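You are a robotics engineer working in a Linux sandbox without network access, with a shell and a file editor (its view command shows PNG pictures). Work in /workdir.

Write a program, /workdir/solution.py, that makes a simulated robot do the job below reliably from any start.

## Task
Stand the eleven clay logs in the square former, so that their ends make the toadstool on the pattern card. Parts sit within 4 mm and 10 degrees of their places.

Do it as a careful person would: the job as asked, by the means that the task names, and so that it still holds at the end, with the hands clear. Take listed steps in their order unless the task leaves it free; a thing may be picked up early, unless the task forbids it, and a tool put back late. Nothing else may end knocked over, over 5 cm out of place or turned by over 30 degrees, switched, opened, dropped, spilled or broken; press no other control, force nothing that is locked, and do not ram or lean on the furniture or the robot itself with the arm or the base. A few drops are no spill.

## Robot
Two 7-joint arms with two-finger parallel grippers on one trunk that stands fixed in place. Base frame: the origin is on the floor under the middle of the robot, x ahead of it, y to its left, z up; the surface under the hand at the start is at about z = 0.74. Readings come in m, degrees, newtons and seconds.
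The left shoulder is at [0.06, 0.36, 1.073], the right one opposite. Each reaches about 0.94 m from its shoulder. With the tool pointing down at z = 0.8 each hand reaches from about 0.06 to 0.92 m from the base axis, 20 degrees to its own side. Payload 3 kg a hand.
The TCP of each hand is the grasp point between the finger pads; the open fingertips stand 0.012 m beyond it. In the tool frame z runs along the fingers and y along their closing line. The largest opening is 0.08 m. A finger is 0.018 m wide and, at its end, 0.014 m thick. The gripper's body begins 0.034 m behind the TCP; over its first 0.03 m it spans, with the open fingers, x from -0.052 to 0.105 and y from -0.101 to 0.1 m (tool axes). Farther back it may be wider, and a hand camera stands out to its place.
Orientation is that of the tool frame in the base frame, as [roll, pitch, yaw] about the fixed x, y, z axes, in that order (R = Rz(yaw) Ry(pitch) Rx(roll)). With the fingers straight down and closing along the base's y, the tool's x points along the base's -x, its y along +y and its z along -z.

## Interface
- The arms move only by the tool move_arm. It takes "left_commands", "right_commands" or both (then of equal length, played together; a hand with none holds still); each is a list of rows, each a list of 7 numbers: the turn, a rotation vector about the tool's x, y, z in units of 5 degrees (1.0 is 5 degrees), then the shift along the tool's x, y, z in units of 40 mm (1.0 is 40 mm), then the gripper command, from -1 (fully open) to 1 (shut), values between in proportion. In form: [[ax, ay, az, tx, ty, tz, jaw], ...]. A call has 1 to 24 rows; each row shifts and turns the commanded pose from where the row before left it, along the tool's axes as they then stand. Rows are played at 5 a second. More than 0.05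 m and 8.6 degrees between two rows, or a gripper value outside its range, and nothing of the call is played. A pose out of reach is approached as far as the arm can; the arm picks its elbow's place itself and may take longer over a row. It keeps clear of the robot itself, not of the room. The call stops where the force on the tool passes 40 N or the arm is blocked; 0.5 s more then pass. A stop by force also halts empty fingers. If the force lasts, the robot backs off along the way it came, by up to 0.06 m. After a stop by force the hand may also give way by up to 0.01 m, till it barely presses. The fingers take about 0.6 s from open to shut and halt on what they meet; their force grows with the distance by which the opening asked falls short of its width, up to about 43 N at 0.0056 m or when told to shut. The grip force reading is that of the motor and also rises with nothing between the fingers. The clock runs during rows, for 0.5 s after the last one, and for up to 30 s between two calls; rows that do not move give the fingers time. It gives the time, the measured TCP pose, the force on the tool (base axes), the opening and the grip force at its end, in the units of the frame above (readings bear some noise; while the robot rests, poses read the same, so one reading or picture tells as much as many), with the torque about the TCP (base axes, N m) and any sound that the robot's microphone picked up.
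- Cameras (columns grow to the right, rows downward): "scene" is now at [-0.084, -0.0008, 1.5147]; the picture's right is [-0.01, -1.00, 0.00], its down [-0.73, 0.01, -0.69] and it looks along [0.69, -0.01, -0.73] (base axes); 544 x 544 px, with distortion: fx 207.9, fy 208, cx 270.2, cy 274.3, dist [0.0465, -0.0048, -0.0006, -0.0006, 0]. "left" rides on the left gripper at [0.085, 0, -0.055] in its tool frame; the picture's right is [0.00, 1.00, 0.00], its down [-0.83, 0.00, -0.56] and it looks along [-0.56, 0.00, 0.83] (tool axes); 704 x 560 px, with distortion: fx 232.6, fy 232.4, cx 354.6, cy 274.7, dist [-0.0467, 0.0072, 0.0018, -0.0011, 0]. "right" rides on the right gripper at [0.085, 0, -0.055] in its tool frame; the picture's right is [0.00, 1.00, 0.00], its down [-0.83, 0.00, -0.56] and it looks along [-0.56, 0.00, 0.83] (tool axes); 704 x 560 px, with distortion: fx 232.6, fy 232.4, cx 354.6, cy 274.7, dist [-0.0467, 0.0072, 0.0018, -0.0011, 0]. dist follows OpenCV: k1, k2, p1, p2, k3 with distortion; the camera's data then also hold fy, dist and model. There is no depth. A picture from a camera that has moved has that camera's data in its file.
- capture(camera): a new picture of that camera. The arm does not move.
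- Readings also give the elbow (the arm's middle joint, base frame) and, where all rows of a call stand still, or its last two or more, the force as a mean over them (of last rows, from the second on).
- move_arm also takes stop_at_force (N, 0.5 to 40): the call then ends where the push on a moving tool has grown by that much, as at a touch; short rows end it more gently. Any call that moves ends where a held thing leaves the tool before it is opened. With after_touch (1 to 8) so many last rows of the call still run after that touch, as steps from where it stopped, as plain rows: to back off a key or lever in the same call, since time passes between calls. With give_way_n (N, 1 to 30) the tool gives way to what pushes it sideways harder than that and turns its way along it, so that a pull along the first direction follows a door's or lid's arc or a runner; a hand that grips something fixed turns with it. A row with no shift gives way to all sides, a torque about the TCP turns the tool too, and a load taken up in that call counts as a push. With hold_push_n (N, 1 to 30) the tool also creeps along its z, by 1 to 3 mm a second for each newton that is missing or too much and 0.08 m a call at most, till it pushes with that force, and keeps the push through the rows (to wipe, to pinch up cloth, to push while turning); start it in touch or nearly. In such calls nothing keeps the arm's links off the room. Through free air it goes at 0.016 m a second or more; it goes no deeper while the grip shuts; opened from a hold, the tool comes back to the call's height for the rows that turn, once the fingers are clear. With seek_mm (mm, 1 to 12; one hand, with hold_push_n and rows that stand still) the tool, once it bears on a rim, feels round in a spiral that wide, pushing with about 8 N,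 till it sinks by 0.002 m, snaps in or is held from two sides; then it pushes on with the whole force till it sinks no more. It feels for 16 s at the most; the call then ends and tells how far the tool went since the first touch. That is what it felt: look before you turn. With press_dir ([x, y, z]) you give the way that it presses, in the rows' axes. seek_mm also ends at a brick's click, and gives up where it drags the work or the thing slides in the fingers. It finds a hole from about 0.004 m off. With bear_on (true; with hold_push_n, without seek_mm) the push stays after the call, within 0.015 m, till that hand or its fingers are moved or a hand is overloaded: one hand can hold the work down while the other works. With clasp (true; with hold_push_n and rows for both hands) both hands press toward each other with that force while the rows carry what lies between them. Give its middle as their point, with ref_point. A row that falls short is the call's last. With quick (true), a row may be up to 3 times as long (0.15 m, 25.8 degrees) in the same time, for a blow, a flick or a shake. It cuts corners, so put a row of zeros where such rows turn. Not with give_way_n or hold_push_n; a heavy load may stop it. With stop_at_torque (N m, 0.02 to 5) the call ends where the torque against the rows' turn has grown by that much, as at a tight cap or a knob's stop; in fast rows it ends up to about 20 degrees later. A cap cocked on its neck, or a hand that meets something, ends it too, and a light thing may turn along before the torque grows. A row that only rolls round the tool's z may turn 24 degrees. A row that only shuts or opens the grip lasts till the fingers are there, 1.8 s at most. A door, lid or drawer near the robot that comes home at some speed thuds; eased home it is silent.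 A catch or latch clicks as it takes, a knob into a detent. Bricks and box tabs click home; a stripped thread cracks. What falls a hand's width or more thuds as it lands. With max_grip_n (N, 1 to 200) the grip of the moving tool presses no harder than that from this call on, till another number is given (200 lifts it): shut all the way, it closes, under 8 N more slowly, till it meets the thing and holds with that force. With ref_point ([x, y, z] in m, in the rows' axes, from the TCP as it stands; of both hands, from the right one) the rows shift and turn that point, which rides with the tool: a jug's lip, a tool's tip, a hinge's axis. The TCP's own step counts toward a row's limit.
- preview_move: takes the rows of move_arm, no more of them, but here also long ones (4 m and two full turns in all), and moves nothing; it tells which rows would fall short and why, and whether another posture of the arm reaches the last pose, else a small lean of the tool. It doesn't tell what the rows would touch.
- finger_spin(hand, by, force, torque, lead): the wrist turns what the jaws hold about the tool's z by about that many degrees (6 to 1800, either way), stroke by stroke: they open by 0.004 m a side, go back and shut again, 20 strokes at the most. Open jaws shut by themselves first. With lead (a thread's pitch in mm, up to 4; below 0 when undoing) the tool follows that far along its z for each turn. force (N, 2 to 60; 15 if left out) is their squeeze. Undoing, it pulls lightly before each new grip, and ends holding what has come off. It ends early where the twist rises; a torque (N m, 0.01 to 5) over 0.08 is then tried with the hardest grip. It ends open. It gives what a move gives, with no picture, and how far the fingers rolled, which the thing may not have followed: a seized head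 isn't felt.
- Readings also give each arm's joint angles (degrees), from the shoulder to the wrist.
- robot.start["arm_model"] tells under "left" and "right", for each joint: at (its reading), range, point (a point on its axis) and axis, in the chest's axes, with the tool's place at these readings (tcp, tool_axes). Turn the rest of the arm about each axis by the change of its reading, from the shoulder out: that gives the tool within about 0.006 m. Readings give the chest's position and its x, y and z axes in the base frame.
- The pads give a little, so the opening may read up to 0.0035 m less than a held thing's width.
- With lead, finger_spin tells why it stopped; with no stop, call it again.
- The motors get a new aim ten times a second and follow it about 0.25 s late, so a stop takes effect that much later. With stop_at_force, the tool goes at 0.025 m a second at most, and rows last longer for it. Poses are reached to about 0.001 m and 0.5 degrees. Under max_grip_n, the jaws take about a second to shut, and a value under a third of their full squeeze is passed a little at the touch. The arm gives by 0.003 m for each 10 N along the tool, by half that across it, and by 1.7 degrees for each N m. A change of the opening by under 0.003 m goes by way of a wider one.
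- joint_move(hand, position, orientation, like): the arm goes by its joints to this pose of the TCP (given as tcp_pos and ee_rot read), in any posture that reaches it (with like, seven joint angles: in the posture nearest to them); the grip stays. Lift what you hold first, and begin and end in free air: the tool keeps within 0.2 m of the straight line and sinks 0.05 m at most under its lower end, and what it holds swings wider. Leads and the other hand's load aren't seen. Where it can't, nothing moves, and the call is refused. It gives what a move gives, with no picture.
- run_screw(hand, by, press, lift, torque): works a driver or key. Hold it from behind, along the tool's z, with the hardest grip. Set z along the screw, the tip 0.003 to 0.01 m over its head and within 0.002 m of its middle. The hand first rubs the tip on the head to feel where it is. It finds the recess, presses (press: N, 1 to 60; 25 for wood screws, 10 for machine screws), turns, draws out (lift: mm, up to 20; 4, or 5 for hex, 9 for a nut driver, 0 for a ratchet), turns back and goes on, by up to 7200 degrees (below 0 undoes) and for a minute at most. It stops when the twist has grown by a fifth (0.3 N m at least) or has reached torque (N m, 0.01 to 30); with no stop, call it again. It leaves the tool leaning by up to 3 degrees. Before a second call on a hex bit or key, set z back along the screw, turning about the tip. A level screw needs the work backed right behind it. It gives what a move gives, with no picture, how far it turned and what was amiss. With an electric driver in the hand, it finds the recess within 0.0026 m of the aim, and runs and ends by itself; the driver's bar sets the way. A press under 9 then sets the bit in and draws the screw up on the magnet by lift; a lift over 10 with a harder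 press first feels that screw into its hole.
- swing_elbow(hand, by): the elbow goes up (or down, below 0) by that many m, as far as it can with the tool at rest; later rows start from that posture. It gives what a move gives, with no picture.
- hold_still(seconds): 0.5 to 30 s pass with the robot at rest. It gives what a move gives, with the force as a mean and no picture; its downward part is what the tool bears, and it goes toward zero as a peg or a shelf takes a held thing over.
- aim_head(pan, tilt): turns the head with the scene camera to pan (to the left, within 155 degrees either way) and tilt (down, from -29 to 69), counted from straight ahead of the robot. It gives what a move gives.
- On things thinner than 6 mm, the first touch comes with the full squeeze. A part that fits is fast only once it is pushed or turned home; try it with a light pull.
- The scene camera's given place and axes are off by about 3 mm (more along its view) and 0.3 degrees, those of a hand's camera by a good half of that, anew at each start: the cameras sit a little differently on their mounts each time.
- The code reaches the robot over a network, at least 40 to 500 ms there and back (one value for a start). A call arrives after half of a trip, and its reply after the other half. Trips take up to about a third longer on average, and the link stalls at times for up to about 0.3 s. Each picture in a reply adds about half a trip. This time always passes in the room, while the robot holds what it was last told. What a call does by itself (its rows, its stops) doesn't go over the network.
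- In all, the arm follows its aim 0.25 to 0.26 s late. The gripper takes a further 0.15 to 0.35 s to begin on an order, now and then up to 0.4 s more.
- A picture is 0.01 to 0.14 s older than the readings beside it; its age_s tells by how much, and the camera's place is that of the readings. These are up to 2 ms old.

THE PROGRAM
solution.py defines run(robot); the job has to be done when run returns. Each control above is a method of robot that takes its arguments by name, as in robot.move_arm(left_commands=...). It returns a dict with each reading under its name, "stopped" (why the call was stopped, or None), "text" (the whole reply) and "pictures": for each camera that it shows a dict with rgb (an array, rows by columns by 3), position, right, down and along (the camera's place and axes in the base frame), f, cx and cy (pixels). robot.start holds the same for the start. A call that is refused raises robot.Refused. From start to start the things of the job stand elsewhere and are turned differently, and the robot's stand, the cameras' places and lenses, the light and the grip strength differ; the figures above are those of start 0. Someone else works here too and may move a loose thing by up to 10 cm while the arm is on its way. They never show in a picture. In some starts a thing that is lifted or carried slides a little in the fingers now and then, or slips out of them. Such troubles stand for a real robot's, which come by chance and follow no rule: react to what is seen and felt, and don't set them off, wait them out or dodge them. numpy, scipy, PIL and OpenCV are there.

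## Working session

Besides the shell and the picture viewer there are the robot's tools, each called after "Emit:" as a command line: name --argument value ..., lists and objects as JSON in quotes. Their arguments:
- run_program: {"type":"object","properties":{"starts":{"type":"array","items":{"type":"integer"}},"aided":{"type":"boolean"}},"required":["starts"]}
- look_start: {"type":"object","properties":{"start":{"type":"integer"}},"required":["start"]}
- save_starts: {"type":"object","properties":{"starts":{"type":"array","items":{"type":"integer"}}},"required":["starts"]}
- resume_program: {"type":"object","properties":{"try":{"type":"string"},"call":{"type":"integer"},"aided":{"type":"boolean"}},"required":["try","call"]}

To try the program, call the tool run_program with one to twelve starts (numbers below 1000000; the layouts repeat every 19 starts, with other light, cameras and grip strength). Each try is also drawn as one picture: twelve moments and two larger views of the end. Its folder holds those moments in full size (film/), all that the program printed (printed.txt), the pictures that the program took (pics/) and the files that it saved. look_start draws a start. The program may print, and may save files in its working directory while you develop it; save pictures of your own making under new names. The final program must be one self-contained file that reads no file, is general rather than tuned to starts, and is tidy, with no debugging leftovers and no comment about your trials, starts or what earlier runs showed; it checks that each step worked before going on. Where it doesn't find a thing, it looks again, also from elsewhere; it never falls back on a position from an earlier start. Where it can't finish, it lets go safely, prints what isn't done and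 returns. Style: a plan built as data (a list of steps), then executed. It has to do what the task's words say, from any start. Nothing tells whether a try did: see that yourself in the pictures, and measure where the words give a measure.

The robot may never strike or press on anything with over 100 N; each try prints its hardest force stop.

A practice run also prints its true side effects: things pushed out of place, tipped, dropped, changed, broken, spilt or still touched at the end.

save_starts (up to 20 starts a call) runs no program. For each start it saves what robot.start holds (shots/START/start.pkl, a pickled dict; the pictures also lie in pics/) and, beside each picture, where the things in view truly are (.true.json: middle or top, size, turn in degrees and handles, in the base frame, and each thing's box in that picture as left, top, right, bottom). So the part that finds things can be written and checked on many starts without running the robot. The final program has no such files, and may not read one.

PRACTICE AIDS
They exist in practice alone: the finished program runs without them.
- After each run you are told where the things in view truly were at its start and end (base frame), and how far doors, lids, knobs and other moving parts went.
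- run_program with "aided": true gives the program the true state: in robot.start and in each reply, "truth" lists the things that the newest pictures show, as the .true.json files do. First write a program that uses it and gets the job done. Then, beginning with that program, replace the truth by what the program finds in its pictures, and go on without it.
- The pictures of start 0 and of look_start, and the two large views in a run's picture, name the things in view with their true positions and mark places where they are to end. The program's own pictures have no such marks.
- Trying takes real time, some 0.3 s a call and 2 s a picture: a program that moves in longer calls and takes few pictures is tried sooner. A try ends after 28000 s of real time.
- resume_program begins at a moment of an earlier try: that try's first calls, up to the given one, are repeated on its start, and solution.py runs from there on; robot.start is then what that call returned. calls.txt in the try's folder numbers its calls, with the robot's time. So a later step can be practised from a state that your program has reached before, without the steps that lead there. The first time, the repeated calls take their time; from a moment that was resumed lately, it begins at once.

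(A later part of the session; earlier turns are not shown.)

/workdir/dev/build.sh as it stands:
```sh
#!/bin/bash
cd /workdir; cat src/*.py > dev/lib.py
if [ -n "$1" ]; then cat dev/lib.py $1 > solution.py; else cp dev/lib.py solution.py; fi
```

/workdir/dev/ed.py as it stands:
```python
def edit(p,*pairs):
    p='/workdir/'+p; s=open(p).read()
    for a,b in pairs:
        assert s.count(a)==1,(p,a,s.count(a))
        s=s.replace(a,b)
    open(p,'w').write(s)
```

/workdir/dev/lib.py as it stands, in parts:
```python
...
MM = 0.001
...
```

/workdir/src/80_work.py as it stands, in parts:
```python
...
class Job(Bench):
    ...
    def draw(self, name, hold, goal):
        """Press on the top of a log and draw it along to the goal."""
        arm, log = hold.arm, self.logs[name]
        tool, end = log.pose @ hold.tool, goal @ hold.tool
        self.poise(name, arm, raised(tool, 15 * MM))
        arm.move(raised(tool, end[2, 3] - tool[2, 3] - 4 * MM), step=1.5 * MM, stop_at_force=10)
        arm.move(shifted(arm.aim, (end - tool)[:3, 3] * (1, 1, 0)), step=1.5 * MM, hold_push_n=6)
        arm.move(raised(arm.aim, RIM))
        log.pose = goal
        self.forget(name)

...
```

```bash
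cd /workdir && cat src/70_job.py && cat src/10_head.py
```

```text
# ---------------------------------------------------------------- what is known, and how it is found out

FOUND, SURE = 0.45, 0.65  # the share of a thing's edges that the pictures bear out
NOTHING = 1 * MM  # an opening of shut fingers with nothing between them

# Where the right hand looks from (x, y, z, heading, pitch); the left hand mirrors it. Each round looks from elsewhere.
LOOKOUTS = [
    [(0.52, -0.33, 1.0, 0, 0), (0.58, -0.19, 0.94, -40, -15), (0.64, -0.10, 0.93, 60, -20), (0.56, -0.08, 0.96, 5, 10)],
    [(0.46, -0.25, 0.97, -30, -20), (0.44, -0.08, 0.96, 30, -20), (0.62, -0.02, 0.96, -20, -10), (0.64, -0.24, 0.97, 15, -15)],
]
PARKED = (0.57, -0.55, 1.02, 0, 0)


class Trouble(Exception):
    """A step did not work, and is to be planned again from what is known now."""


def lookout(arm, x, y, z, heading, pitch):
    return tool_pose((x, -arm.side * y, z), -arm.side * heading * DEG, pitch * DEG)


class Bench:
    """The things on the table, as far as the hands' cameras have shown them."""

    def __init__(self, robot):
        self.arms = [Arm(robot, hand) for hand in HANDS]
        self.rounds = itertools.cycle(LOOKOUTS)
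        self.card = self.block = self.furniture = self.former = self.busy = self.holder = self.held = None
        self.logs, self.lost, self.hemmed_in = {}, {}, set()
        self.facing_chosen = False

    def home(self, name, offset=(0, 0), height=FLOOR):
        return self.former.pose @ flat_pose(*(SHAPES[name].home + offset), height, 0)

    def floor_under(self, point):
        return TABLE + FLOOR * (np.abs(apply(inverse(self.former.pose), point)[:2]).max() < OUTER)

    def over_former(self, log):
        return self.floor_under(middle_of(log)) > TABLE

    def in_former(self):
        return [name for name, log in self.logs.items() if self.over_former(log)]

    def packed(self, log):
        return stands(log) and self.over_former(log)

    def near_home(self, name, shift, rotation):
        return name in self.logs and not apart(self.home(name), self.logs[name].pose, shift, rotation)

    def in_cell(self, name):
        return self.near_home(name, 6 * MM, 15 * DEG) and self.logs[name].pose[2, 3] < TABLE + FLOOR + 2.5 * MM

    def strays(self):
        return [name for name in self.logs if name in (*self.in_former(), *self.hemmed_in) and not self.in_cell(name)]

    def things(self):
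        return [thing for thing in (self.former, self.held, *self.logs.values()) if thing]

    def room(self, without=None):
        return Room(self.furniture, [self.former] + [log for name, log in self.logs.items() if name != without])

    def in_the_open(self, points):
        """Which points of the table are neither behind the card nor at the pin block, whose wood is as brown as clay."""
        def local(thing):
            return (points - thing.pose[:2, 3]) @ thing.pose[:2, :2]

        behind, aside = np.moveaxis(local(self.card), -1, 0)
        off_block = not self.block or (np.abs(local(self.block)) - BLOCK_HALF).max(-1) > 10 * MM
        return off_block & (behind < np.where(np.abs(aside) < CARD_WIDTH / 2, 0, 0.1))

    def forget(self, name):
        if name in self.logs:
            self.lost[name] = self.logs.pop(name)

    # Moving the hands

    def move(self, arm, *poses, **options):
        reached = arm.move(*poses, **options)
        if "left the tool" in str(arm.stopped):
            arm.move(arm.aim, rest=15)  # the fingers take this long to shut
        if self.held and self.holder.opening < NOTHING:
            log, self.held = self.held, None
            self.lost[log.shape.name] = Thing(log.shape, self.holder.pose @ log.pose)
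            raise Trouble(f"the {log.shape.name} log slipped out of the fingers")
        return reached

    def load(self, arm):
        return self.held if arm is self.holder else None

    def open_unless_holding(self, arm):
        if not self.load(arm):
            arm.asked_opening = MAX_OPENING

    def go_to(self, arm, goal):
        way = free_way(arm, arm.aim, goal, self.room(), self.load(arm)) if self.former else [goal]
        return self.move(arm, *way, rest=3)

    def park(self, arm):
        goal = lookout(arm, *PARKED)
        self.go_to(arm, goal)
        if apart(arm.pose, goal, 50 * MM, math.inf):
            raise Trouble(f"the {arm.hand} hand did not get out of the way")
        if arm.twist > 30 * DEG:
            arm.untwist()

    def use(self, arm):
        """Only one arm is over the table at a time."""
        for other in self.arms:
            if other is not arm and self.busy in (other, None):
                self.park(other)
        self.busy = arm
        if arm.twist > 100 * DEG and not self.held:
            self.park(arm)

    def travel(self, arm, goal):
        self.use(arm)
        arrived = self.go_to(arm, goal)
        if not arrived and not arm.stopped:
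            self.park(arm)
            arrived = self.go_to(arm, goal)
        if not arrived:
            raise Trouble(f"the {arm.hand} hand did not arrive")

    # Looking

    def look_from(self, arm, pose):
        self.use(arm)
        self.open_unless_holding(arm)
        self.go_to(arm, pose)
        return arm.look()

    def look_around(self):
        arms, places = sorted(self.arms, key=lambda arm: arm is not self.busy), next(self.rounds)
        return [self.look_from(arm, lookout(arm, *place)) for arm in arms for place in places]

    def look_at(self, spot):
        """Close views of a spot on the table from several sides; what is known there is measured again."""
        point, room = np.r_[spot[:2], TABLE + 25 * MM], self.room()
        options = [(arm, viewpoints(arm, point, room)) for arm in self.arms]
        arm, poses = max(options, key=lambda pair: np.std([pose[:2, 3] for pose in pair[1]] or [0], axis=0).sum()
                         + 0.01 * (pair[0] is self.busy) + 0.05 * pair[0].side * spot[1])
        views = [self.look_from(arm, pose) for pose in poses]
        self.review(views)
        return views

    def survey(self):
        views = self.look_around()
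        evidence = Evidence(views, WORKSPACE, 4 * MM)
        card_match, card_poses = evidence.search(card_probes(), angles(13, 2, -12))[0]
        if card_match < 0.6:
            raise Trouble("the pattern card is not to be seen")
        self.card = Thing(CARD, card_poses[0])
        block_match, block_poses = evidence.search(block_probes(), angles(180, 10))[0]
        block, former = Thing(BLOCK, block_poses[0]), self.search_former(views, WORKSPACE)
        fit([self.card, block], views, (), (12, 8, 5, 3))
        fit([former], views, (), (5, 3, 1.5), calibrate=True)
        if former.score < 0.35:
            raise Trouble("the former is not to be seen")
        self.former, self.block = former, block if block_match > 0.45 else None
        self.furniture = furniture(self.card, self.block)
        for names in (["yellow", "brown", "cream", "dark green", "light green"], list(SHAPES)):
            self.logs = find_standing(names, views, [former], self.in_the_open)
            fit(self.things(), views, (), (6, 4, 2.5, 1.5), calibrate=True)
        for name, shape in SHAPES.items():
            if name not in self.logs or self.logs[name].score < 0.35:
                self.logs[name] = Thing(shape, former.pose)
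            if self.logs[name].score < SURE:
                self.forget(name)

    def search_former(self, views, area, facing=0.0):
        places = Evidence(views, area, 4 * MM).search(former_probes(), facing + angles(45, 6, -45), 3, self.in_the_open)
        return best_former([poses[0] for _, poses in places], views, [self.held] if self.held else [], (14, 8, 5, 3))

    def check_former(self, views):
        """Measure the former again, and look for it if it is gone; the logs in it go along.

        One side of a wall is easily taken for the other, so it counts as moved only where that fits clearly better.
        """
        before, stayed = self.former.pose, Thing(FORMER, self.former.pose)
        fit([stayed], views, self.things(), (2.5, 1.5), SEATED)
        aside = [before @ flat_pose(*step, 0, 0) for step in square(3 * MM) if len(views) > 1]
        moved = best_former([before, *aside], views, self.things(), (7, 4, 2.5))
        if max(stayed.score, moved.score) < FOUND:
            around = before[:2, 3] + np.array([(-0.2, -0.2), (0.2, 0.2)])
            moved = max(moved, self.search_former(views, around, yaw_of(before)), key=lambda thing: thing.score)
        found = moved if moved.score > stayed.score + 0.1 else stayed
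        left_the_spot = found.score < 0.35
        if left_the_spot:
            found = self.search_former(self.look_around(), WORKSPACE, yaw_of(before))
            if found.score < 0.35:
                raise Trouble("the former is not to be seen")
        inside = [log for log in (*self.logs.values(), *self.lost.values()) if self.over_former(log)]
        for log in inside:
            log.pose = found.pose @ inverse(before) @ log.pose
        self.former = found
        if left_the_spot or apart(before, found.pose, 6 * MM, 6 * DEG):
            self.facing_chosen &= bool(inside)
            raise Trouble("the former has been moved")

    def measure(self, log, views, closely):
        """The log as the views show it, about where it was; closely, or when in doubt, with other guesses too."""
        others = self.things() + [other for other in self.lost.values() if self.packed(other)]
        if self.packed(log):
            steps = [*stacked(square(2.2 * MM), 0), *(UP * rise * MM for rise in (0, 4, 8, 13, 22) if len(views) > 1)]
            method, guesses = best_packed, [shifted(self.home(log.shape.name), step) for step in steps]
        elif abs(log.shape.lowest(log.pose) - self.floor_under(middle_of(log))) < 0.01 * MM:
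            method, guesses = best_fit, [log.pose @ flat_pose(0, 0, 0, yaw) for yaw in angles(360, 30, 30) if stands(log)]
        else:
            method, guesses = partial(best_fit, doubt=LOOSE), []
        found = method(log.shape, [log.pose], views, others)
        if guesses and (closely or found.score < SURE):
            other = method(log.shape, guesses, views, others)
            found = other if other.score > found.score + 0.03 else found
        return found

    def review(self, views, closely=None):
        """Measure again what the views show well, and forget the logs that are not where they were.

        One view cannot tell for sure which way round a log stands that has been moved.
        """
        def shown(thing):
            near = [view for view in views if np.linalg.norm(view.eye - thing.pose[:3, 3]) < 0.3]
            return sum(share_seen(view, thing, self.things()) for view in near) > 0.3

        if shown(self.former) and (len(views) > 1 or closely in self.in_former()):
            self.check_former(views)
        for name, log in list(self.logs.items()):
            if name == closely or shown(log) and (len(views) > 1 or not self.over_former(log)):
                found = self.measure(log, views, name == closely)
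                if found.score < FOUND or (len(views) == 1 and apart(log.pose, found.pose, 6 * MM, 10 * DEG)):
                    self.forget(name)
                else:
                    self.logs[name] = found

    def identify(self, colour, spot, views):
        """Tells whether a lost log of this colour is at the spot, in whatever way it has come to lie."""
        lost = [log for log in self.lost.values() if log.shape.colour == colour and len(views) > 1]
        fits = [self.measure(log, views, True) for log in lost
                if self.packed(log) and np.linalg.norm(log.pose[:2, 3] - spot[:2]) < FLANGE]
        if lost and all(log.score < SURE for log in fits):
            hull = Hull(colour, spot, views, self.things())
            floor = self.floor_under(hull.middle)
            fits += [fit_anyhow(log.shape, log.pose, hull, floor, views, self.things()) for log in lost if hull.strength > 0.15]
        for log in sorted(fits, key=lambda log: -log.score):
            if log.score > FOUND and all(other.shape.gaps(other.pose, middle_of(log)[None]) > 0 for other in self.logs.values()):
                self.logs[log.shape.name] = log
                del self.lost[log.shape.name]
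                if log.shape.flip is not None and stands(log) and not self.near_home(log.shape.name, RIM - FLOOR, 15 * DEG):
                    self.tell_ends(log)
                return True
        return False

    def tell_ends(self, log):
        """Which end is up, where both are almost alike, shows only in close views from straight above."""
        def score(pose):
            trials = [log.moved(pose) for _ in views]
            for trial, view in zip(trials, views):
                fit([trial], [view], self.things(), (7, 4, 2.5, 1.5, 1.5), SCALED)
            return sum(trial.score for trial in trials)

        options = [(arm, overheads(arm, log.pose[:3, 3] + UP * 0.125, self.room())) for arm in self.arms]
        arm, poses = max(options, key=lambda pair: (len(pair[1]), pair[0] is self.busy))
        views = [self.look_from(arm, pose) for pose in poses]
        log.pose = max(log.pose, log.shape.other_way_up(log.pose), key=score)

    def patches(self, colour, views, last):
        """Spots where the views show the colour and no known log explains it, the likeliest first."""
        def allowed(points):
            unexplained = [np.linalg.norm(points - middle_of(log)[:2], axis=-1) > 20 * MM
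                           for log in self.logs.values() if log.shape.colour == colour]
            return np.all([self.in_the_open(points), np.abs(points[..., 1] - self.card.pose[1, 3]) < 0.47, *unexplained], axis=0)

        evidence, spots = Evidence(views, WORKSPACE, 4 * MM), []
        places = [(match, poses[0][:2, 3]) for height in (8 * MM, 24 * MM)
                  for match, poses in evidence.search(patch_probes(colour, height), [0], 5, allowed) if match > 0.25]
        for _, spot in sorted(places, key=lambda place: 2 * np.linalg.norm(place[1] - last) - place[0]):
            if all(np.linalg.norm(spot - other) > 30 * MM for other in spots):
                spots.append(spot)
        return spots[:3]

    def find_lost(self):
        """Look for a lost log where it was last, then around there, then all over the table."""
        name, log = next(iter(self.lost.items()))
        colour, last = log.shape.colour, self.former.pose[:2, 3] if self.over_former(log) else middle_of(log)[:2]
        views = self.look_at(last)
        if self.identify(colour, last, views):
            return
        for look in (lambda: views, self.look_around):
            if any(self.identify(colour, spot, self.look_at(spot)) for spot in self.patches(colour, look(), last)):
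                return
        raise Trouble(f"the {name} log is not to be seen")

    def check_held(self, view):
        """Measure the log in the fingers, where it may have slid or swung. Tells whether it has not swung."""
        def best(swings, doubt):
            pads = pose_of(position=UP * PAD_END)
            trials = [self.held.moved(shifted(pads @ pose_of(turn((0, swing, 0))) @ inverse(pads) @ self.held.pose,
                                              -view.tool[2, :3] * slide * MM)) for swing in swings for slide in (0, 2, 4, 6)]
            for trial in trials:
                fit([trial], [view], self.things(), (4, 2.5, 1.5), doubt)
            return max(trials, key=lambda trial: trial.score)

        straight, swung = best([0], IN_FINGERS), best([-3 * DEG, 3 * DEG], SWUNG)
        found = swung if swung.score > straight.score + 0.05 else straight
        self.held = found if found.score > FOUND else self.held.moved(self.held.pose)
        return lean_of(inverse(straight.pose) @ found.pose) < 2 * DEG
"""Stand eleven clay logs in the square former so that their ends show the toadstool.

Lengths are in metres and angles in radians unless a name says otherwise. A pose is a 4 x 4 matrix.
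"""
import itertools
import math
from collections import Counter
from contextlib import suppress
from dataclasses import dataclass, replace
from functools import cache, cached_property, partial
from typing import Callable

import cv2
import numpy as np
from scipy import ndimage
from scipy.linalg import block_diag
from scipy.spatial import ConvexHull
from scipy.spatial.transform import Rotation

MM = 0.001
DEG = math.pi / 180
HANDS = ("left", "right")
UP = np.array([0.0, 0.0, 1.0])
TABLE = 0.74
MAX_OPENING, FINGERTIP, PAD_END, PAD_HALF = 80 * MM, 12 * MM, 9 * MM, 8.7 * MM

LOG_HEIGHT = 40 * MM
LOG_INSET = 0.5 * MM
LOG_TIP = 0.6 * MM
INNER, OUTER, FLANGE = 36 * MM, 42.2 * MM, 54.7 * MM
LEDGE, FLOOR, RIM, BEVEL = 9 * MM, 10 * MM, 32 * MM, 1.6 * MM
CARD_WIDTH, CARD_LENGTH, CARD_LEAN = 0.42, 0.305, 30 * DEG
PRINT_SCALE, PRINT_MIDDLE = 3.11, (0.071, 0.134)
BLOCK_HALF, BLOCK_HEIGHT, PIN_HEIGHT = (0.075, 0.03), 0.028, 0.15

# The cells of the card: colour, and corners in mm (anticlockwise, the cap towards +y).
CELLS = {
    "yellow": ("yellow", [(-36, 36), (-36, 7), (-30, 20), (-19, 31), (-7, 36)]),
    "curved blue": ("blue", [(36, 36), (7, 36), (19, 31), (30, 20), (36, 7)]),
    "large red": ("red", [(-15, 7), (6, 7), (19, 31), (7, 36), (-7, 36), (-19, 31)]),
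    "small red": ("red", [(-36, 7), (-15, 7), (-19, 31), (-30, 20)]),
    "medium red": ("red", [(6, 7), (36, 7), (30, 20), (19, 31)]),
    "brown": ("brown", [(-36, 7), (-9, -5), (6, -5), (36, 7)]),
    "small blue": ("blue", [(-36, -23), (-15, -23), (-9, -5), (-36, 7)]),
    "cream": ("cream", [(-15, -23), (7, -23), (6, -5), (-9, -5)]),
    "large blue": ("blue", [(7, -23), (36, -23), (36, 7), (6, -5)]),
    "dark green": ("dark green", [(-36, -36), (3, -36), (12, -23), (-36, -23)]),
    "light green": ("light green", [(3, -36), (36, -36), (36, -23), (12, -23)]),
}

# The white spots on the cap: middle and radius in mm.
SPOTS = {
    "large red": [(8, 28, 3), (-7, 26, 4.4), (0, 14, 3.2)],
    "small red": [(-23.2, 15.6, 3.6)],
    "medium red": [(19, 20, 3.6), (28, 12, 2.4)],
}

# Where the pads sit flat on a log, the best way first: closing direction in degrees, and the point between them in mm.
GRIPS = {
    "yellow": [(135, -30.2, 30.4)],
    "curved blue": [(45, 30.2, 30.4)],
    "large red": [(0, 0, 28), (90, -1.7, 21.5), (152, -4.3, 23)],
    "small red": [(90, -21.5, 18.7), (155, -22.5, 13.7)],
    "medium red": [(90, 19.1, 18.8), (152, 24.4, 13.7), (45, 16.3, 15.5)],
    "brown": [(90, -1.5, 1)],
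    "small blue": [(0, -22.6, -6), (66, -29.8, -10.6)],
    "cream": [(161.6, -2.9, -19.7), (90, -1.8, -14)],
    "large blue": [(0, 21, -10), (112, 30.3, -10.2)],
    "dark green": [(90, -14.7, -29.5)],
    "light green": [(90, 22, -29.5)],
}

# Colours as log(red / green) and log(blue / green), with the white of the palm as zero, and how far they may stray.
TINTS = {
    "yellow": (0.19, -1.06, 0.25), "blue": (-0.35, 0.17, 0.10), "red": (0.90, -0.11, 0.35),
    "brown": (0.32, -0.40, 0.11), "cream": (0.065, -0.185, 0.055), "dark green": (-0.53, -0.50, 0.17),
    "light green": (-0.30, -0.79, 0.18), "wood": (0.26, -0.39, 0.09), "grey": (0.0, -0.01, 0.055),
}
SHEEN = 0.78  # where clay mirrors a lamp, this share of its colour is left
```

```bash
cd /workdir && cat dev/t_log.py dev/t_out.py dev/t_drop.py && ls runs | tail -20 && grep -n "stop" runs/045_start92/log.txt | head -30
```

```text
# ------------- development logging
import pickle, time, traceback, sys
CAP=800; LOG=[]; STATE={}; LINES=[]; _print=print
def print(*a):
    LINES.append(' '.join(map(str,a)))
    if a and str(a[0]).startswith(('Trying','!','Not done','The toad')): LINES[-1]='#%d '%STATE['spy'].n+LINES[-1]; _print(LINES[-1].replace('Trying to ','').replace('stand the ','').replace(' log in its place',''))
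def _true(t):
    if 'former' in t['name']: return flat_pose(*t['centre'][:2],TABLE,t['yaw']*DEG)
    s=SHAPES[t['name'][:-9]]; mid=(s.outline.max(0)+s.outline.min(0))/2
    return flat_pose(*t['centre'][:2],t['centre'][2]-0.02,t['yaw']*DEG)@flat_pose(-mid[0],-mid[1],0,0)
def _d(a,b,per=360):
    s,r=difference(a,b); s=s@a[:3,:3]; r=r@a[:3,:3]; r[2]=wrap(r[2],per*DEG)
    return '(%.1f %.1f %.1f|%.1f %.1f %.1f)'%(*(s*1e3),*(r/DEG))
class Spy:
    def __init__(s,robot): s.r=robot; s.start=robot.start; s.Refused=robot.Refused; s.n=0; s.truth={}
    def move_arm(s,**k):
        assert s.n<CAP,'cap'
        s.n+=1; r=s.r.move_arm(**k); h='left' if 'left_commands' in k else 'right'
        LOG.append(('move',s.n,h,r[h+'_tcp_pos'],r[h+'_ee_rot'],r[h+'_grip_width'],r[h+'_wrist_force'],r[h+'_torque'],r['stopped'],r['time'],r[h+'_joint angles']))
        snd=[l for l in r['text'].split('\n') if 'sound' in l or 'thud' in l]
        if r['stopped'] or snd: print('   #%d'%s.n,'STOP',str(r['stopped']).replace('the force on the tool changed by as much as was asked; the commanded pose now lies on the row\'s line, as far along as the tool got','touch'),r[h+'_tcp_pos'],r[h+'_wrist_force'],snd)
        return r
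    def capture(s,**k):
        s.n+=1; r=s.r.capture(**k); s.truth={t['name'].replace(' clay log',''):t for t in r.get('truth',[])}; return r
    def joint_move(s,**k):
        s.n+=1; r=s.r.joint_move(**k); h=k['hand']; print('   #%d joint_move'%s.n,h,[e[10] for e in LOG if e[0]=='move' and e[2]==h][-1],r[h+'_joint angles'],r[h+'_tcp_pos'],r['stopped']); return r
    def preview_move(s,**k):
        s.n+=1; r=s.r.preview_move(**k); print('   #%d preview'%s.n,len(list(k.values())[0]),r['text'][:400]); return r
def _wrap(cls,name,after=None,before=None):
    f=getattr(cls,name)
    def g(self,*a,**k):
        if before: before(self,*a,**k)
        r=f(self,*a,**k)
        if after: after(self,r,*a,**k)
        return r
    setattr(cls,name,g)
def _cmp(name,pose,per=360):
    t=STATE['spy'].truth.get(name)
    if not t: return ''
    if t['tilt']>8: return 'centre %s tilt %d vs %.0f'%(np.round((apply(pose,SHAPES[name].middle)-t['centre'])*1e3,1),t['tilt'],lean_of(pose)/DEG)
    return _d(_true(t),pose,per)+(' tilt%d'%t['tilt'] if t['tilt'] else '')
def _look(arm,view):
    job=STATE['job']; spy=STATE['spy']
    LOG.append(('look',spy.n,arm.hand,arm.pose,arm.opening,arm.mount.pose,arm.mount.stated,spy.truth,job.former and job.former.pose,job.held and (job.held.shape.name,job.held.pose),{n:l.pose for n,l in job.logs.items()},next(f.f_code.co_name for k in range(2,7) for f in [sys._getframe(k)] if f.f_code.co_name not in ('look_from','<listcomp>','g'))))
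N=lambda:'#%d'%STATE['spy'].n
_wrap(Arm,'look',_look)
_wrap(Job,'__init__',lambda job,r,*a: STATE.update(job=job))
_wrap(Job,'survey',lambda job,r,*a,**k: (LOG.append(('room',job.card.pose,job.furniture)),print(N(),'survey',[np.round(a.mount.pose[:3,3]*1e3,1).tolist() for a in job.arms],round(job.former.score,2),{n:round(float(l.score),2) for n,l in job.logs.items() if l.score<0.7},list(job.lost))))
def _pick0(job,name,shift):
    h=shift.hold; T=job.logs[name].pose@h.tool
    print(N(),'pick',name,h.arm.hand,'firm' if h.firm else 'rough','cost %.1f pitch %.0f roll %.0f'%(h.cost,math.asin(T[2,0])/DEG,math.asin(T[2,1])/DEG),'w %.1f'%(h.width*1e3),'closing',np.round(h.tool[:3,1],2),'put lean %.0f'%(lean_of(shift.put)/DEG),'put pitch %.0f'%(math.asin((shift.put@h.tool)[2,0])/DEG))
_wrap(Job,'pick',before=_pick0,after=lambda job,r,name,shift: print('   width %.1f'%(shift.hold.arm.opening*1e3),_d(inverse(shift.hold.tool),job.held.pose)))
_wrap(Job,'measure',lambda job,r,log,views,closely: (closely or r.score<0.6 or len(views)>1 and job.over_former(r)) and print('  ',N(),'measure',log.shape.name,len(views),'%.2f'%r.score,'err',_cmp(log.shape.name,r.pose),('at '+_d(job.home(log.shape.name),r.pose)) if job.over_former(r) else ''))
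_wrap(Job,'forget',before=lambda job,name: print('  ',N(),'forget',name,sys._getframe(2).f_code.co_name))
def _id0(job,*a): STATE['lost']=set(job.lost); STATE['t']=time.process_time()
_wrap(Job,'identify',lambda job,r,colour,spot,views: print(N(),'identify',colour,np.round(spot,3),len(views),r,'%.0fs'%(time.process_time()-STATE['t']),*['%s %.2f %s'%(n,job.logs[n].score,_cmp(n,job.logs[n].pose)) for n in STATE['lost']-set(job.lost)]),_id0)
_wrap(Job,'tell_ends',lambda job,r,log: print('! ends',log.shape.name,'lean %.0f'%(lean_of(log.pose)/DEG),'true tilt',STATE['spy'].truth.get(log.shape.name,{}).get('tilt')))
_wrap(Job,'press_home',before=lambda job,name: print('! press',name,_d(job.home(name),job.logs[name].pose)))
_wrap(Job,'draw',before=lambda job,name,hold,goal: print('! draw',name,job.logs[name].pose[:3,3].round(3),goal[:3,3].round(3)))
_wrap(Job,'tip_up',lambda job,r,name: print('! tip_up',name,r))
_wrap(Job,'blockers',lambda job,r,name: print('! blockers',name,r))
def _held0(job,view,*a): STATE['h0']=job.held.pose
_wrap(Job,'check_held',lambda job,r,view,*a: print('  ',N(),'held %.2f'%job.held.score,'' if r else 'SWUNG','change',_d(STATE['h0'],job.held.pose),'err',_cmp(job.held.shape.name,view.tool@job.held.pose),'at',_d(job.home(job.held.shape.name),view.tool@job.held.pose)),_held0)
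_wrap(Job,'check_former',lambda job,r,views: print('      former %.2f'%job.former.score,_cmp('square cane former',job.former.pose,90)))
def _after_set(job,r):
    T=STATE['spy'].truth
    print('      true:',*['%s %s%s'%(n[:7],_d(job.home(n),_true(T[n])).replace('.0','').replace(' 0 0','').replace('|0 0',''),'T%d'%T[n]['tilt'] if T[n]['tilt'] else '') for n,l in {**job.logs,**job.lost}.items() if job.over_former(l) and n in T])
_wrap(Job,'set_in',_after_set)
_run=run
def run(robot):
    spy=STATE['spy']=Spy(robot)
    if not all(h in robot.start.get('pictures',{}) for h in HANDS):
        caps=[robot.capture(camera=h) for h in HANDS]
        spy.start={**robot.start,**caps[1],'pictures':{h:c['pictures'][h] for h,c in zip(HANDS,caps)}}; LOG.append(('resumed',))
    try: _run(spy)
    except Exception: traceback.print_exc(file=sys.stdout)
    finally:
        pickle.dump(LOG,open('log.pkl','wb')); open('log.txt','w').write('\n'.join(LINES)+'\n')

# stop as soon as the former holds no lying log
_mp=make_plan
def make_plan(job):
    p=_mp(job); s=p[4]
    return p[:3]+[replace(s,done=lambda: all(stands(job.logs[n]) for n in job.in_former()))]+[Step('x',lambda:True,None,1)]
_sv=Job.survey
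def _survey(job):
    _sv(job)
    for n in job.lost:
        t=STATE['T'].get(n)
        if t: job.lost[n]=Thing(SHAPES[n],pose_of(turn((0,1.5,0)),np.array(t['centre'])-(0.02,0,0)))
Job.survey=_survey
STATE['T']={}
_wrap(Arm,'look',lambda a,v: STATE['T'].update(STATE['spy'].truth))

# ------------- deliberate drops (development only)
import random
DROPS={}
_travel=Job.travel
def _drop_travel(job,arm,goal):
    if job.held and sys._getframe(1).f_code.co_name in ('set_in','g') and job.held.shape.name in DROPS:
        name=job.held.shape.name; share,tilt=DROPS.pop(name)
        a=raised(arm.aim,CARRY-arm.aim[2,3]); b=raised(goal,CARRY-goal[2,3])
        p=shifted(a,(b-a)[:3,3]*share); q=nudged(p,np.r_[0,0,0,level(random.uniform(0,7))*tilt*DEG])
        if share<0:
            q=tool_pose((min(job.former.pose[0,3]+0.105,job.card.pose[0,3]-0.07),job.former.pose[1,3]+random.uniform(-.03,.03),0.835),-17*DEG*arm.side,28*DEG)
            job.go_to(arm,q); a=q
        arm.move(a,q); arm.set_opening(arm.opening+0.02); arm.asked_opening=0; arm.move(arm.aim,rest=4); arm.set_opening(0)
        print('! dropped',name,share,tilt)
    return _travel(job,arm,goal)
Job.travel=_drop_travel
_run2=run
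def run(robot):
    seed=int(abs(robot.start['right_tcp_pos'][0])*1e4); random.seed(seed)
    for n in random.sample(ORDER[SKIP:PLACE_ONLY],min(N_DROPS,PLACE_ONLY-SKIP)) if isinstance(N_DROPS,int) else N_DROPS: DROPS[n]=(random.choice(SHARES),random.choice([8,15,20]))
    del ORDER[PLACE_ONLY:]
    _run2(robot)
034_start85
035_start107
035_start108
035_start109
035_start110
035_start111
035_start112
036_start73
037_start81
038_start81
039_start81
040_start81
041_start81
042_start73
043_start92
043_start93
043_start94
043_start95
044_start95
045_start92
9:   #37 STOP stopped in row 14 (right hand): touch [0.7288, -0.1199, 0.7854] [-0.8, 0.8, 1.1] []
15:   #50 STOP stopped in row 14 (right hand): touch [0.734, -0.1152, 0.7736] [-1.2, 0.2, 0.2] []
21:   #62 STOP stopped in row 14 (right hand): touch [0.7346, -0.1145, 0.7737] [-0.3, 0.9, 0.3] []
27:   #74 STOP stopped in row 14 (right hand): touch [0.7347, -0.1168, 0.7736] [-0.2, -0.3, 0.0] []
33:   #87 STOP stopped in row 4 (right hand): the force on the tool passed its limit at 40 N (the readings are from after the stop); the commanded pose is now the measured one [0.7355, -0.1116, 0.7737] [-0.6, 0.4, 1.9] []
39:   #98 STOP stopped in row 14 (right hand): touch [0.7346, -0.1148, 0.7736] [1.5, -0.3, 0.8] []
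45:   #110 STOP stopped in row 14 (right hand): touch [0.7353, -0.1179, 0.7737] [1.0, -0.5, 0.8] []
56:   #125 STOP stopped in row 14 (right hand): touch [0.7333, -0.1148, 0.7734] [-0.8, -1.0, 1.0] []
62:   #137 STOP stopped in row 14 (right hand): touch [0.7348, -0.1145, 0.7735] [0.1, 0.2, 0.3] []
```

```bash
cd /workdir && export OMP_NUM_THREADS=1 && python - <<'E'
import sys; sys.path.insert(0,'dev'); from ed import edit
edit('src/80_work.py',
 ("step=1.5 * MM, hold_push_n=6)","step=1.5 * MM, hold_push_n=6, stop_at_force=16)"))
E
cat dev/t_log.py dev/t_out.py > /tmp/t.py; echo "CAP=150" >> /tmp/t.py; dev/build.sh /tmp/t.py; cat runs/045_start92/log.txt | cut -c1-220 | head -70
```

```text
   #18 forget large red survey
   #18 forget brown survey
#18 survey [[85.6, 2.0, -54.2], [82.4, 1.0, -53.2]] 0.64 {} ['large red', 'brown']
      former 0.68 (0.5 -0.3 0.0|-0.0 -0.0 -0.4)
#26 identify red [ 0.726 -0.018] 4 True 1s large red 0.78 centre [-0.5 -0.2 -0.4] tilt 90 vs 90
      former 0.74 (0.6 -0.0 0.0|-0.0 -0.0 -0.4)
#35 identify brown [ 0.734 -0.116] 4 True 3s brown 0.76 centre [0.2 0.4 0.4] tilt 69 vs 68
#35 ! draw brown [ 0.744 -0.112  0.756] [ 0.759 -0.091  0.756]
   #37 STOP stopped in row 14 (right hand): touch [0.7288, -0.1199, 0.7854] [-0.8, 0.8, 1.1] []
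   #40 forget brown draw
#40 ! tip_up brown True
      former 0.73 (0.6 -0.2 0.0|-0.0 -0.0 -0.4)
#48 identify brown [ 0.735 -0.117] 4 True 1s brown 0.79 centre [-0.1  0.1 -0.5] tilt 90 vs 90
#48 ! draw brown [ 0.753 -0.108  0.757] [ 0.761 -0.091  0.757]
   #50 STOP stopped in row 14 (right hand): touch [0.734, -0.1152, 0.7736] [-1.2, 0.2, 0.2] []
   #52 forget brown draw
#52 ! tip_up brown True
      former 0.73 (0.6 -0.0 0.0|-0.0 -0.0 -0.5)
#60 identify brown [ 0.735 -0.116] 4 True 1s brown 0.77 centre [ 0.   0.2 -0.5] tilt 90 vs 90
#60 ! draw brown [ 0.753 -0.107  0.757] [ 0.745 -0.126  0.757]
   #62 STOP stopped in row 14 (right hand): touch [0.7346, -0.1145, 0.7737] [-0.3, 0.9, 0.3] []
   #64 forget brown draw
#64 ! tip_up brown True
      former 0.73 (0.6 -0.1 0.0|-0.0 -0.0 -0.5)
#72 identify brown [ 0.735 -0.117] 4 True 1s brown 0.79 centre [ 0.3 -0.3 -0.5] tilt 90 vs 90
#72 ! draw brown [ 0.752 -0.108  0.757] [ 0.76  -0.091  0.757]
   #74 STOP stopped in row 14 (right hand): touch [0.7347, -0.1168, 0.7736] [-0.2, -0.3, 0.0] []
   #76 forget brown draw
#76 ! tip_up brown True
      former 0.76 (0.4 -0.1 0.0|-0.0 -0.0 -0.4)
#84 identify brown [ 0.735 -0.117] 4 True 1s brown 0.83 centre [ 0.1  0.5 -0.5] tilt 90 vs 90
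#84 ! draw brown [ 0.753 -0.107  0.757] [ 0.761 -0.091  0.757]
   #87 STOP stopped in row 4 (right hand): the force on the tool passed its limit at 40 N (the readings are from after the stop); the commanded pose is now the measured one [0.7355, -0.1116, 0.7737] [-0.6, 0.4, 1.9] []
   #88 forget brown draw
#88 ! tip_up brown True
      former 0.76 (0.5 -0.2 0.0|-0.0 -0.0 -0.4)
#96 identify brown [ 0.735 -0.116] 4 True 1s brown 0.82 centre [-0.1  0.5 -0.5] tilt 90 vs 90
#96 ! draw brown [ 0.753 -0.107  0.757] [ 0.745 -0.126  0.757]
   #98 STOP stopped in row 14 (right hand): touch [0.7346, -0.1148, 0.7736] [1.5, -0.3, 0.8] []
   #100 forget brown draw
#100 ! tip_up brown True
      former 0.77 (0.6 -0.0 0.0|-0.0 -0.0 -0.4)
#108 identify brown [ 0.735 -0.116] 4 True 1s brown 0.76 centre [ 0.6 -1.3 -0.5] tilt 90 vs 90
#108 ! draw brown [ 0.753 -0.109  0.757] [ 0.76  -0.091  0.757]
   #110 STOP stopped in row 14 (right hand): touch [0.7353, -0.1179, 0.7737] [1.0, -0.5, 0.8] []
   #112 forget brown draw
#112 ! tip_up brown True
      former 0.74 (0.5 0.1 0.0|-0.0 -0.0 -0.4)
#120 identify brown [ 0.735 -0.116] 4 True 1s brown 0.74 centre [ 0.6 -0.6 -0.5] tilt 90 vs 90
   #121 preview 3 every row is in reach
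#121 pick brown right rough cost 1.5 pitch -10 roll -0 w 40.0 closing [0. 0. 1.] put lean 90 put pitch -10
      former 0.62 (0.5 -0.5 0.0|-0.0 -0.0 -0.6)
   #123 measure brown 1 0.83 err centre [-0.7  1.1 -0.5] tilt 90 vs 90 at (13.2 14.2 6.7|85.5 -33.0 -33.0)
#123 Trying to have no log astray in the former or hemmed in: the fingers have no room at the brown log.
#123 ! draw brown [ 0.752 -0.106  0.757] [ 0.76  -0.091  0.757]
   #125 STOP stopped in row 14 (right hand): touch [0.7333, -0.1148, 0.7734] [-0.8, -1.0, 1.0] []
   #127 forget brown draw
#127 ! tip_up brown True
      former 0.75 (0.5 -0.2 0.0|-0.0 -0.0 -0.4)
#135 identify brown [ 0.734 -0.116] 4 True 1s brown 0.80 centre [ 0.1  0.5 -0.5] tilt 90 vs 90
#135 ! draw brown [ 0.753 -0.107  0.757] [ 0.745 -0.126  0.757]
   #137 STOP stopped in row 14 (right hand): touch [0.7348, -0.1145, 0.7735] [0.1, 0.2, 0.3] []
   #139 forget brown draw
#139 ! tip_up brown True
      former 0.75 (0.5 -0.0 0.0|-0.0 -0.0 -0.4)
#147 identify brown [ 0.735 -0.116] 4 True 1s brown 0.82 centre [ 0.3 -0.3 -0.5] tilt 90 vs 90
#147 ! blockers brown []
#147 Trying to have no log astray in the former or hemmed in: no grip reaches the brown log.
#147 ! blockers brown []
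#147 Trying to have no log astray in the former or hemmed in: no grip reaches the brown log.
```

Emit:
resume_program --try "043_start94" --call 121 --aided true

```text
start 94: the program ran to its end; ended at 815 s after 152 calls; force stops 0; side effects: none; picture: runs/046_start94/film.png
truly, at the start (base frame, m): square cane former middle [0.762, -0.265, 0.756], turned 95.0 degrees; dark green clay log middle [0.676, 0.162, 0.76], turned -154.0 degrees; light green clay log middle [0.52, -0.093, 0.76], turned -10.0 degrees; small blue clay log middle [0.789, 0.067, 0.76], turned -117.0 degrees; cream clay log middle [0.837, 0.154, 0.76], turned 130.0 degrees; large blue clay log middle [0.635, -0.003, 0.76], turned -54.0 degrees; brown clay log middle [0.753, 0.19, 0.76], turned 94.0 degrees; small red clay log middle [0.75, -0.12, 0.76], turned -35.0 degrees; large red clay log middle [0.562, 0.001, 0.76], turned 22.0 degrees; medium red clay log middle [0.61, 0.066, 0.76], turned 60.0 degrees; yellow clay log middle [0.707, -0.007, 0.76], turned 116.0 degrees; curved blue clay log middle [0.602, -0.145, 0.76], turned 23.0 degrees; blue garden seat middle [0.649, 0.31, 0.755], turned -102.0 degrees; stone well middle [0.587, 0.31, 0.75], turned -90.0 degrees; tiny purple toadstool middle [0.519, 0.312, 0.758], turned -90.0 degrees; baking pin middle [0.672, -0.435, 0.818], turned -90.0 degrees
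truly, at the end (base frame, m): square cane former middle [0.747, -0.258, 0.756], turned 104.0 degrees; dark green clay log middle [0.676, 0.162, 0.76], turned -154.0 degrees; light green clay log middle [0.52, -0.093, 0.76], turned -10.0 degrees; small blue clay log middle [0.789, 0.067, 0.76], turned -117.0 degrees; cream clay log middle [0.837, 0.154, 0.76], turned 130.0 degrees; large blue clay log middle [0.635, -0.003, 0.76], turned -54.0 degrees; brown clay log middle [0.776, -0.253, 0.77], turned -76.0 degrees; small red clay log middle [0.75, -0.12, 0.76], turned -35.0 degrees; large red clay log middle [0.637, -0.288, 0.76], turned 60.0 degrees; medium red clay log middle [0.61, 0.066, 0.76], turned 60.0 degrees; yellow clay log middle [0.707, -0.007, 0.76], turned 116.0 degrees; curved blue clay log middle [0.602, -0.145, 0.76], turned 23.0 degrees; baking pin middle [0.722, -0.435, 0.818], turned -90.0 degrees; baking pin middle [0.672, -0.435, 0.818], turned -90.0 degrees; baking pin middle [0.772, -0.435, 0.818], turned -90.0 degrees; drilled pin block middle [0.722, -0.435, 0.754], turned -90.0 degrees
#34 ! tip_up brown True
#43 know where every log is: the former has been moved.
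#60 ! tip_up brown True
#69 know where every log is: the former has been moved.
#78 ! draw brown [ 0.715 -0.262  0.759] [ 0.739 -0.263  0.759]
#83 ! tip_up brown True
#98 ! tip_up brown True
#113 ! tip_up brown True
#121 ! draw brown [ 0.741 -0.262  0.757] [ 0.742 -0.259  0.757]
#126 ! tip_up brown True
#141 ! tip_up brown True
Traceback (most recent call last):
  File "solution.py", line 2034, in run
    try: _run(spy)
         ~~~~^^^^^
  File "solution.py", line 1954, in run
    execute(plan, robot.Refused)
    ~~~~~~~^^^^^^^^^^^^^^^^^^^^^
  File "solution.py", line 1943, in execute
    step.act()
    ~~~~~~~~^^
  File "solution.py", line 1523, in find_lost
    if self.identify(colour, last, views):
       ~~~~~~~~~~~~~^^^^^^^^^^^^^^^^^^^^^
  File "solution.py", line 1992, in g
    r=f(self,*a,**k)
  File "solution.py", line 1486, in identify
    self.tell_ends(log)
    ~~~~~~~~~~~~~~^^^^^
  File "solution.py", line 1992, in g
    r=f(self,*a,**k)
  File "solution.py", line 1500, in tell_ends
    views = [self.look_from(arm, pose) for pose in poses]
             ~~~~~~~~~~~~~~^^^^^^^^^^^
  File "solution.py", line 1366, in look_from
    self.go_to(arm, pose)
    ~~~~~~~~~~^^^^^^^^^^^
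  File "solution.py", line 1333, in go_to
    return self.move(arm, *way, rest=3)
           ~~~~~~~~~^^^^^^^^^^^^^^^^^^^
  File "solution.py", line 1315, in move
    reached = arm.move(*poses, **options)
  File "solution.py", line 932, in move
    self.play(self.course(self.aim, poses, step) + [goal] * rest, **options)
    ~~~~~~~~~^^^^^^^^^^^^^^^^^^^^^^^^^^^^^^^^^^^^^^^^^^^^^^^^^^^^^^^^^^^^^^^
  File "solution.py", line 918, in play
    self.read(self.robot.move_arm(**{f"{self.hand}_commands": rows[first:first + 24]}, **options))
              ~~~~~~~~~~~~~~~~~~~^^^^^^^^^^^^^^^^^^^^^^^^^^^^^^^^^^^^^^^^^^^^^^^^^^^^^^^^^^^^^^^^
  File "solution.py", line 1976, in move_arm
    assert s.n<CAP,'cap'
           ^^^^^^^
AssertionError: cap
```

```bash
cd /workdir && cat runs/046_start94/log.txt | cut -c1-200; cat dev/e75.py
```

```text
   #3 joint_move right [16.7, 3.5, -37.6, 123.4, 3.0, 53.9, -22.8] [-15.9, 2.6, -4.6, 123.3, 0.6, 54.0, -21.0] [0.5697, -0.5498, 1.0195] None
   #20 forget brown survey
#20 survey [[84.2, 0.8, -53.1], [87.3, -0.9, -58.3]] 0.61 {} ['brown']
      former 0.63 (-0.3 0.1 0.0|-0.0 0.0 0.3)
#28 identify brown [ 0.761 -0.266] 4 True 3s brown 0.81 centre [ 0.4  1.2 -0.2] tilt 90 vs 90
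   #31 STOP stopped in row 10 (right hand): touch [0.7735, -0.2544, 0.764] [-0.4, 0.4, -0.4] []
   #33 STOP stopped in row 17 (right hand): touch [0.7509, -0.2578, 0.8064] [0.7, -0.1, -0.4] []
   #34 forget brown tip_up
#34 ! tip_up brown True
#43 Trying to know where every log is: the former has been moved.
      former 0.64 (0.4 -0.1 -0.0|-0.0 0.0 -0.3)
#52 identify brown [ 0.75  -0.261] 4 True 3s brown 0.84 centre [-0.4  0.8  0.4] tilt 90 vs 90
   #55 STOP stopped in row 10 (right hand): touch [0.7606, -0.2509, 0.7646] [0.6, 0.2, -0.1] []
   #60 forget brown tip_up
#60 ! tip_up brown True
#69 Trying to know where every log is: the former has been moved.
      former 0.60 (0.5 0.5 -0.0|-0.0 0.0 -0.0)
#78 identify brown [ 0.744 -0.258] 4 True 3s brown 0.80 centre [-1.   0.8  0.6] tilt 90 vs 90
#78 ! draw brown [ 0.715 -0.262  0.759] [ 0.739 -0.263  0.759]
   #83 forget brown draw
#83 ! tip_up brown True
      former 0.61 (0.4 0.6 -0.0|-0.0 0.0 -0.0)
#91 identify brown [ 0.739 -0.26 ] 4 True 1s brown 0.78 centre [-0.6  0.7 -0.5] tilt 90 vs 90
   #95 STOP stopped in row 5 (right hand): touch [0.7276, -0.2639, 0.7635] [-0.3, 0.7, 0.1] []
   #98 forget brown tip_up
#98 ! tip_up brown True
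      former 0.58 (-0.3 -0.4 -0.0|-0.0 0.0 0.0)
#106 identify brown [ 0.739 -0.26 ] 4 True 3s brown 0.69 centre [-0.2  0.5 -0.9] tilt 90 vs 90
   #110 STOP stopped in row 5 (right hand): touch [0.7297, -0.2641, 0.7635] [-0.4, -0.6, -0.3] []
   #113 forget brown tip_up
#113 ! tip_up brown True
      former 0.51 (0.4 1.3 -0.0|-0.0 0.0 0.1)
#121 identify brown [ 0.741 -0.259] 4 True 1s brown 0.76 centre [-0.2  0.8 -0.5] tilt 90 vs 90
#121 ! draw brown [ 0.741 -0.262  0.757] [ 0.742 -0.259  0.757]
   #124 STOP stopped in row 14 (right hand): touch [0.7597, -0.2569, 0.7737] [-0.2, -1.0, 0.9] []
   #126 forget brown draw
#126 ! tip_up brown True
      former 0.58 (0.6 0.6 -0.0|-0.0 0.0 0.1)
#134 identify brown [ 0.743 -0.259] 4 True 1s brown 0.69 centre [-0.5  1.4 -0.5] tilt 90 vs 90
   #138 STOP stopped in row 4 (right hand): touch [0.7319, -0.2634, 0.7633] [-0.8, -0.1, 0.4] []
   #141 forget brown tip_up
#141 ! tip_up brown True
      former 0.49 (0.1 3.9 -0.0|-0.0 0.0 0.2)
from e63 import *
run,name=sys.argv[1:3]; d,L=load(run); last=None; F=None; lo,hi=(map(int,sys.argv[3:5])) if len(sys.argv)>3 else (0,9999)
for e in L:
    if e[0]=='look':
        t=e[7].get(name); f=e[7].get('square cane former')
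        if f: F=tpose(f)
        if t and F is not None and t!=last and lo<=e[1]<=hi: last=t; print(e[1],'LOG',apply(inverse(F),np.array(t['centre']))*1e3,'yaw',round(wrap(t['yaw']-f['yaw'],360)) if f else '','tilt',t['tilt'],t['foot_top_z'])
    if e[0]=='move' and F is not None and e[3][2]<0.805 and lo<=e[1]<=hi: print('    ',e[1],(apply(inverse(F),np.array(e[3]))*1e3-(0,0,12)).round(1),(np.array(e[6])@F[:3,:3]).round(1),str(e[8])[:60] if e[8] else '')
```

```bash
cd /workdir/dev && export OMP_NUM_THREADS=1 && python e75.py 046_start94 brown
```

```text
5 LOG [ 9.84  9.18 18.  ] yaw 178 tilt 90 [0.741, 0.775]
     29 [ 10.1 -23.   44.1] [0.2 0.2 0.5] 
     30 [  9.7 -23.1  12.2] [ 0.3 -0.5  0.3] 
     31 [  9.6 -12.4  12. ] [ 0.4  0.4 -0.4] stopped in row 10 (right hand): the force on the tool change
     32 [ 9.1 -4.7 40.5] [-1.9 -6.5  1.6] 
37 LOG [ 7.99  9.65 17.  ] yaw -178 tilt 90 [0.742, 0.773]
     53 [  7.9 -22.4  43.9] [-0.  -0.1  0.2] 
     54 [  7.6 -22.6  11.8] [-0.  -0.1 -0.4] 
     55 [  7.9 -12.3  12.6] [ 0.1 -0.6 -0.1] stopped in row 10 (right hand): the force on the tool change
     56 [ 7.5 -4.2 41. ] [-1.5 -6.5  2. ] 
63 LOG [ 7.27  4.37 17.  ] yaw -172 tilt 90 [0.741, 0.773]
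     79 [ 7.5  5.8 38.7] [-0.4  0.5  0.8] 
     80 [ 7.4  5.9 38.5] [ 0.2  0.1 -0.3] 
     81 [ 7.5  4.7 21.5] [0.4 1.1 4.6] 
     82 [  1.9 -17.8  21.7] [0.7 5.9 7.5] 
     83 [  1.  -18.7  51. ] [0.2 0.  0.3] 
85 LOG [ -0.96 -16.25  16.  ] yaw -180 tilt 90 [0.75, 0.761]
     92 [-1.2 15.4 43.4] [-0.2 -0.6  0.6] 
     93 [-1.2 15.5 43.2] [-0.1 -0.4 -0.4] 
     94 [-0.8 15.3 11.3] [-0.1  0.3 -0.4] 
     95 [-0.8 13.  11.5] [0.8 0.1 0.1] stopped in row 5 (right hand): the force on the tool changed
     96 [-1.   0.4 38.4] [-1.3 -0.6  1.1] 
     97 [ -0.5 -24.1  49.2] [-0.1 -0.6  0.3] 
100 LOG [ -2.17 -16.98  16.  ] yaw -180 tilt 90 [0.75, 0.761]
     107 [-2.2 14.7 44.9] [ 0.5 -0.4  0.3] 
     108 [-2.3 14.9 44.6] [-0.4 -0.7  0.5] 
     109 [-2.1 14.3 11.3] [0.1 0.2 0.6] 
     110 [-2.2 12.2 11.5] [-0.5  0.5 -0.3] stopped in row 5 (right hand): the force on the tool changed
     111 [-2.4 -0.7 39.6] [ 0.2 -0.1  0.1] 
     112 [ -1.9 -25.9  49.7] [-0.2  0.8  0. ] 
115 LOG [ -1.93 -16.01  16.  ] yaw -180 tilt 90 [0.75, 0.761]
     122 [ -2.  -15.4  36.3] [0.3 0.8 0.1] 
     123 [ -1.5 -15.3  36.2] [ 0.  -0.4 -0.7] 
     124 [ -1.8 -15.7  21.7] [-0.9  0.4  0.9] stopped in row 14 (right hand): the force on the tool change
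     125 [ -1.5 -16.2  21.5] [-3.   5.8  7.4] 
     126 [ -0.2 -16.6  50.4] [-0.3 -0.2  0.6] 
     135 [-1.1 15.5 43.8] [-0.4  0.1  0.3] 
     136 [-1.  15.9 43.3] [-0.5 -1.   0.2] 
     137 [-0.7 16.3 11.6] [ 0.4 -0.7 -0.1] 
     138 [-1.3 12.8 11.3] [0.1 0.8 0.4] stopped in row 4 (right hand): the force on the tool changed
     139 [-1.   1.7 40.9] [-0.1  6.8  5.7] 
     140 [ -1.  -23.7  50.8] [0.1 2.5 3.9] 
143 LOG [ -2.16 -29.35  30.  ] yaw -180 tilt 0 [0.75, 0.79]
```

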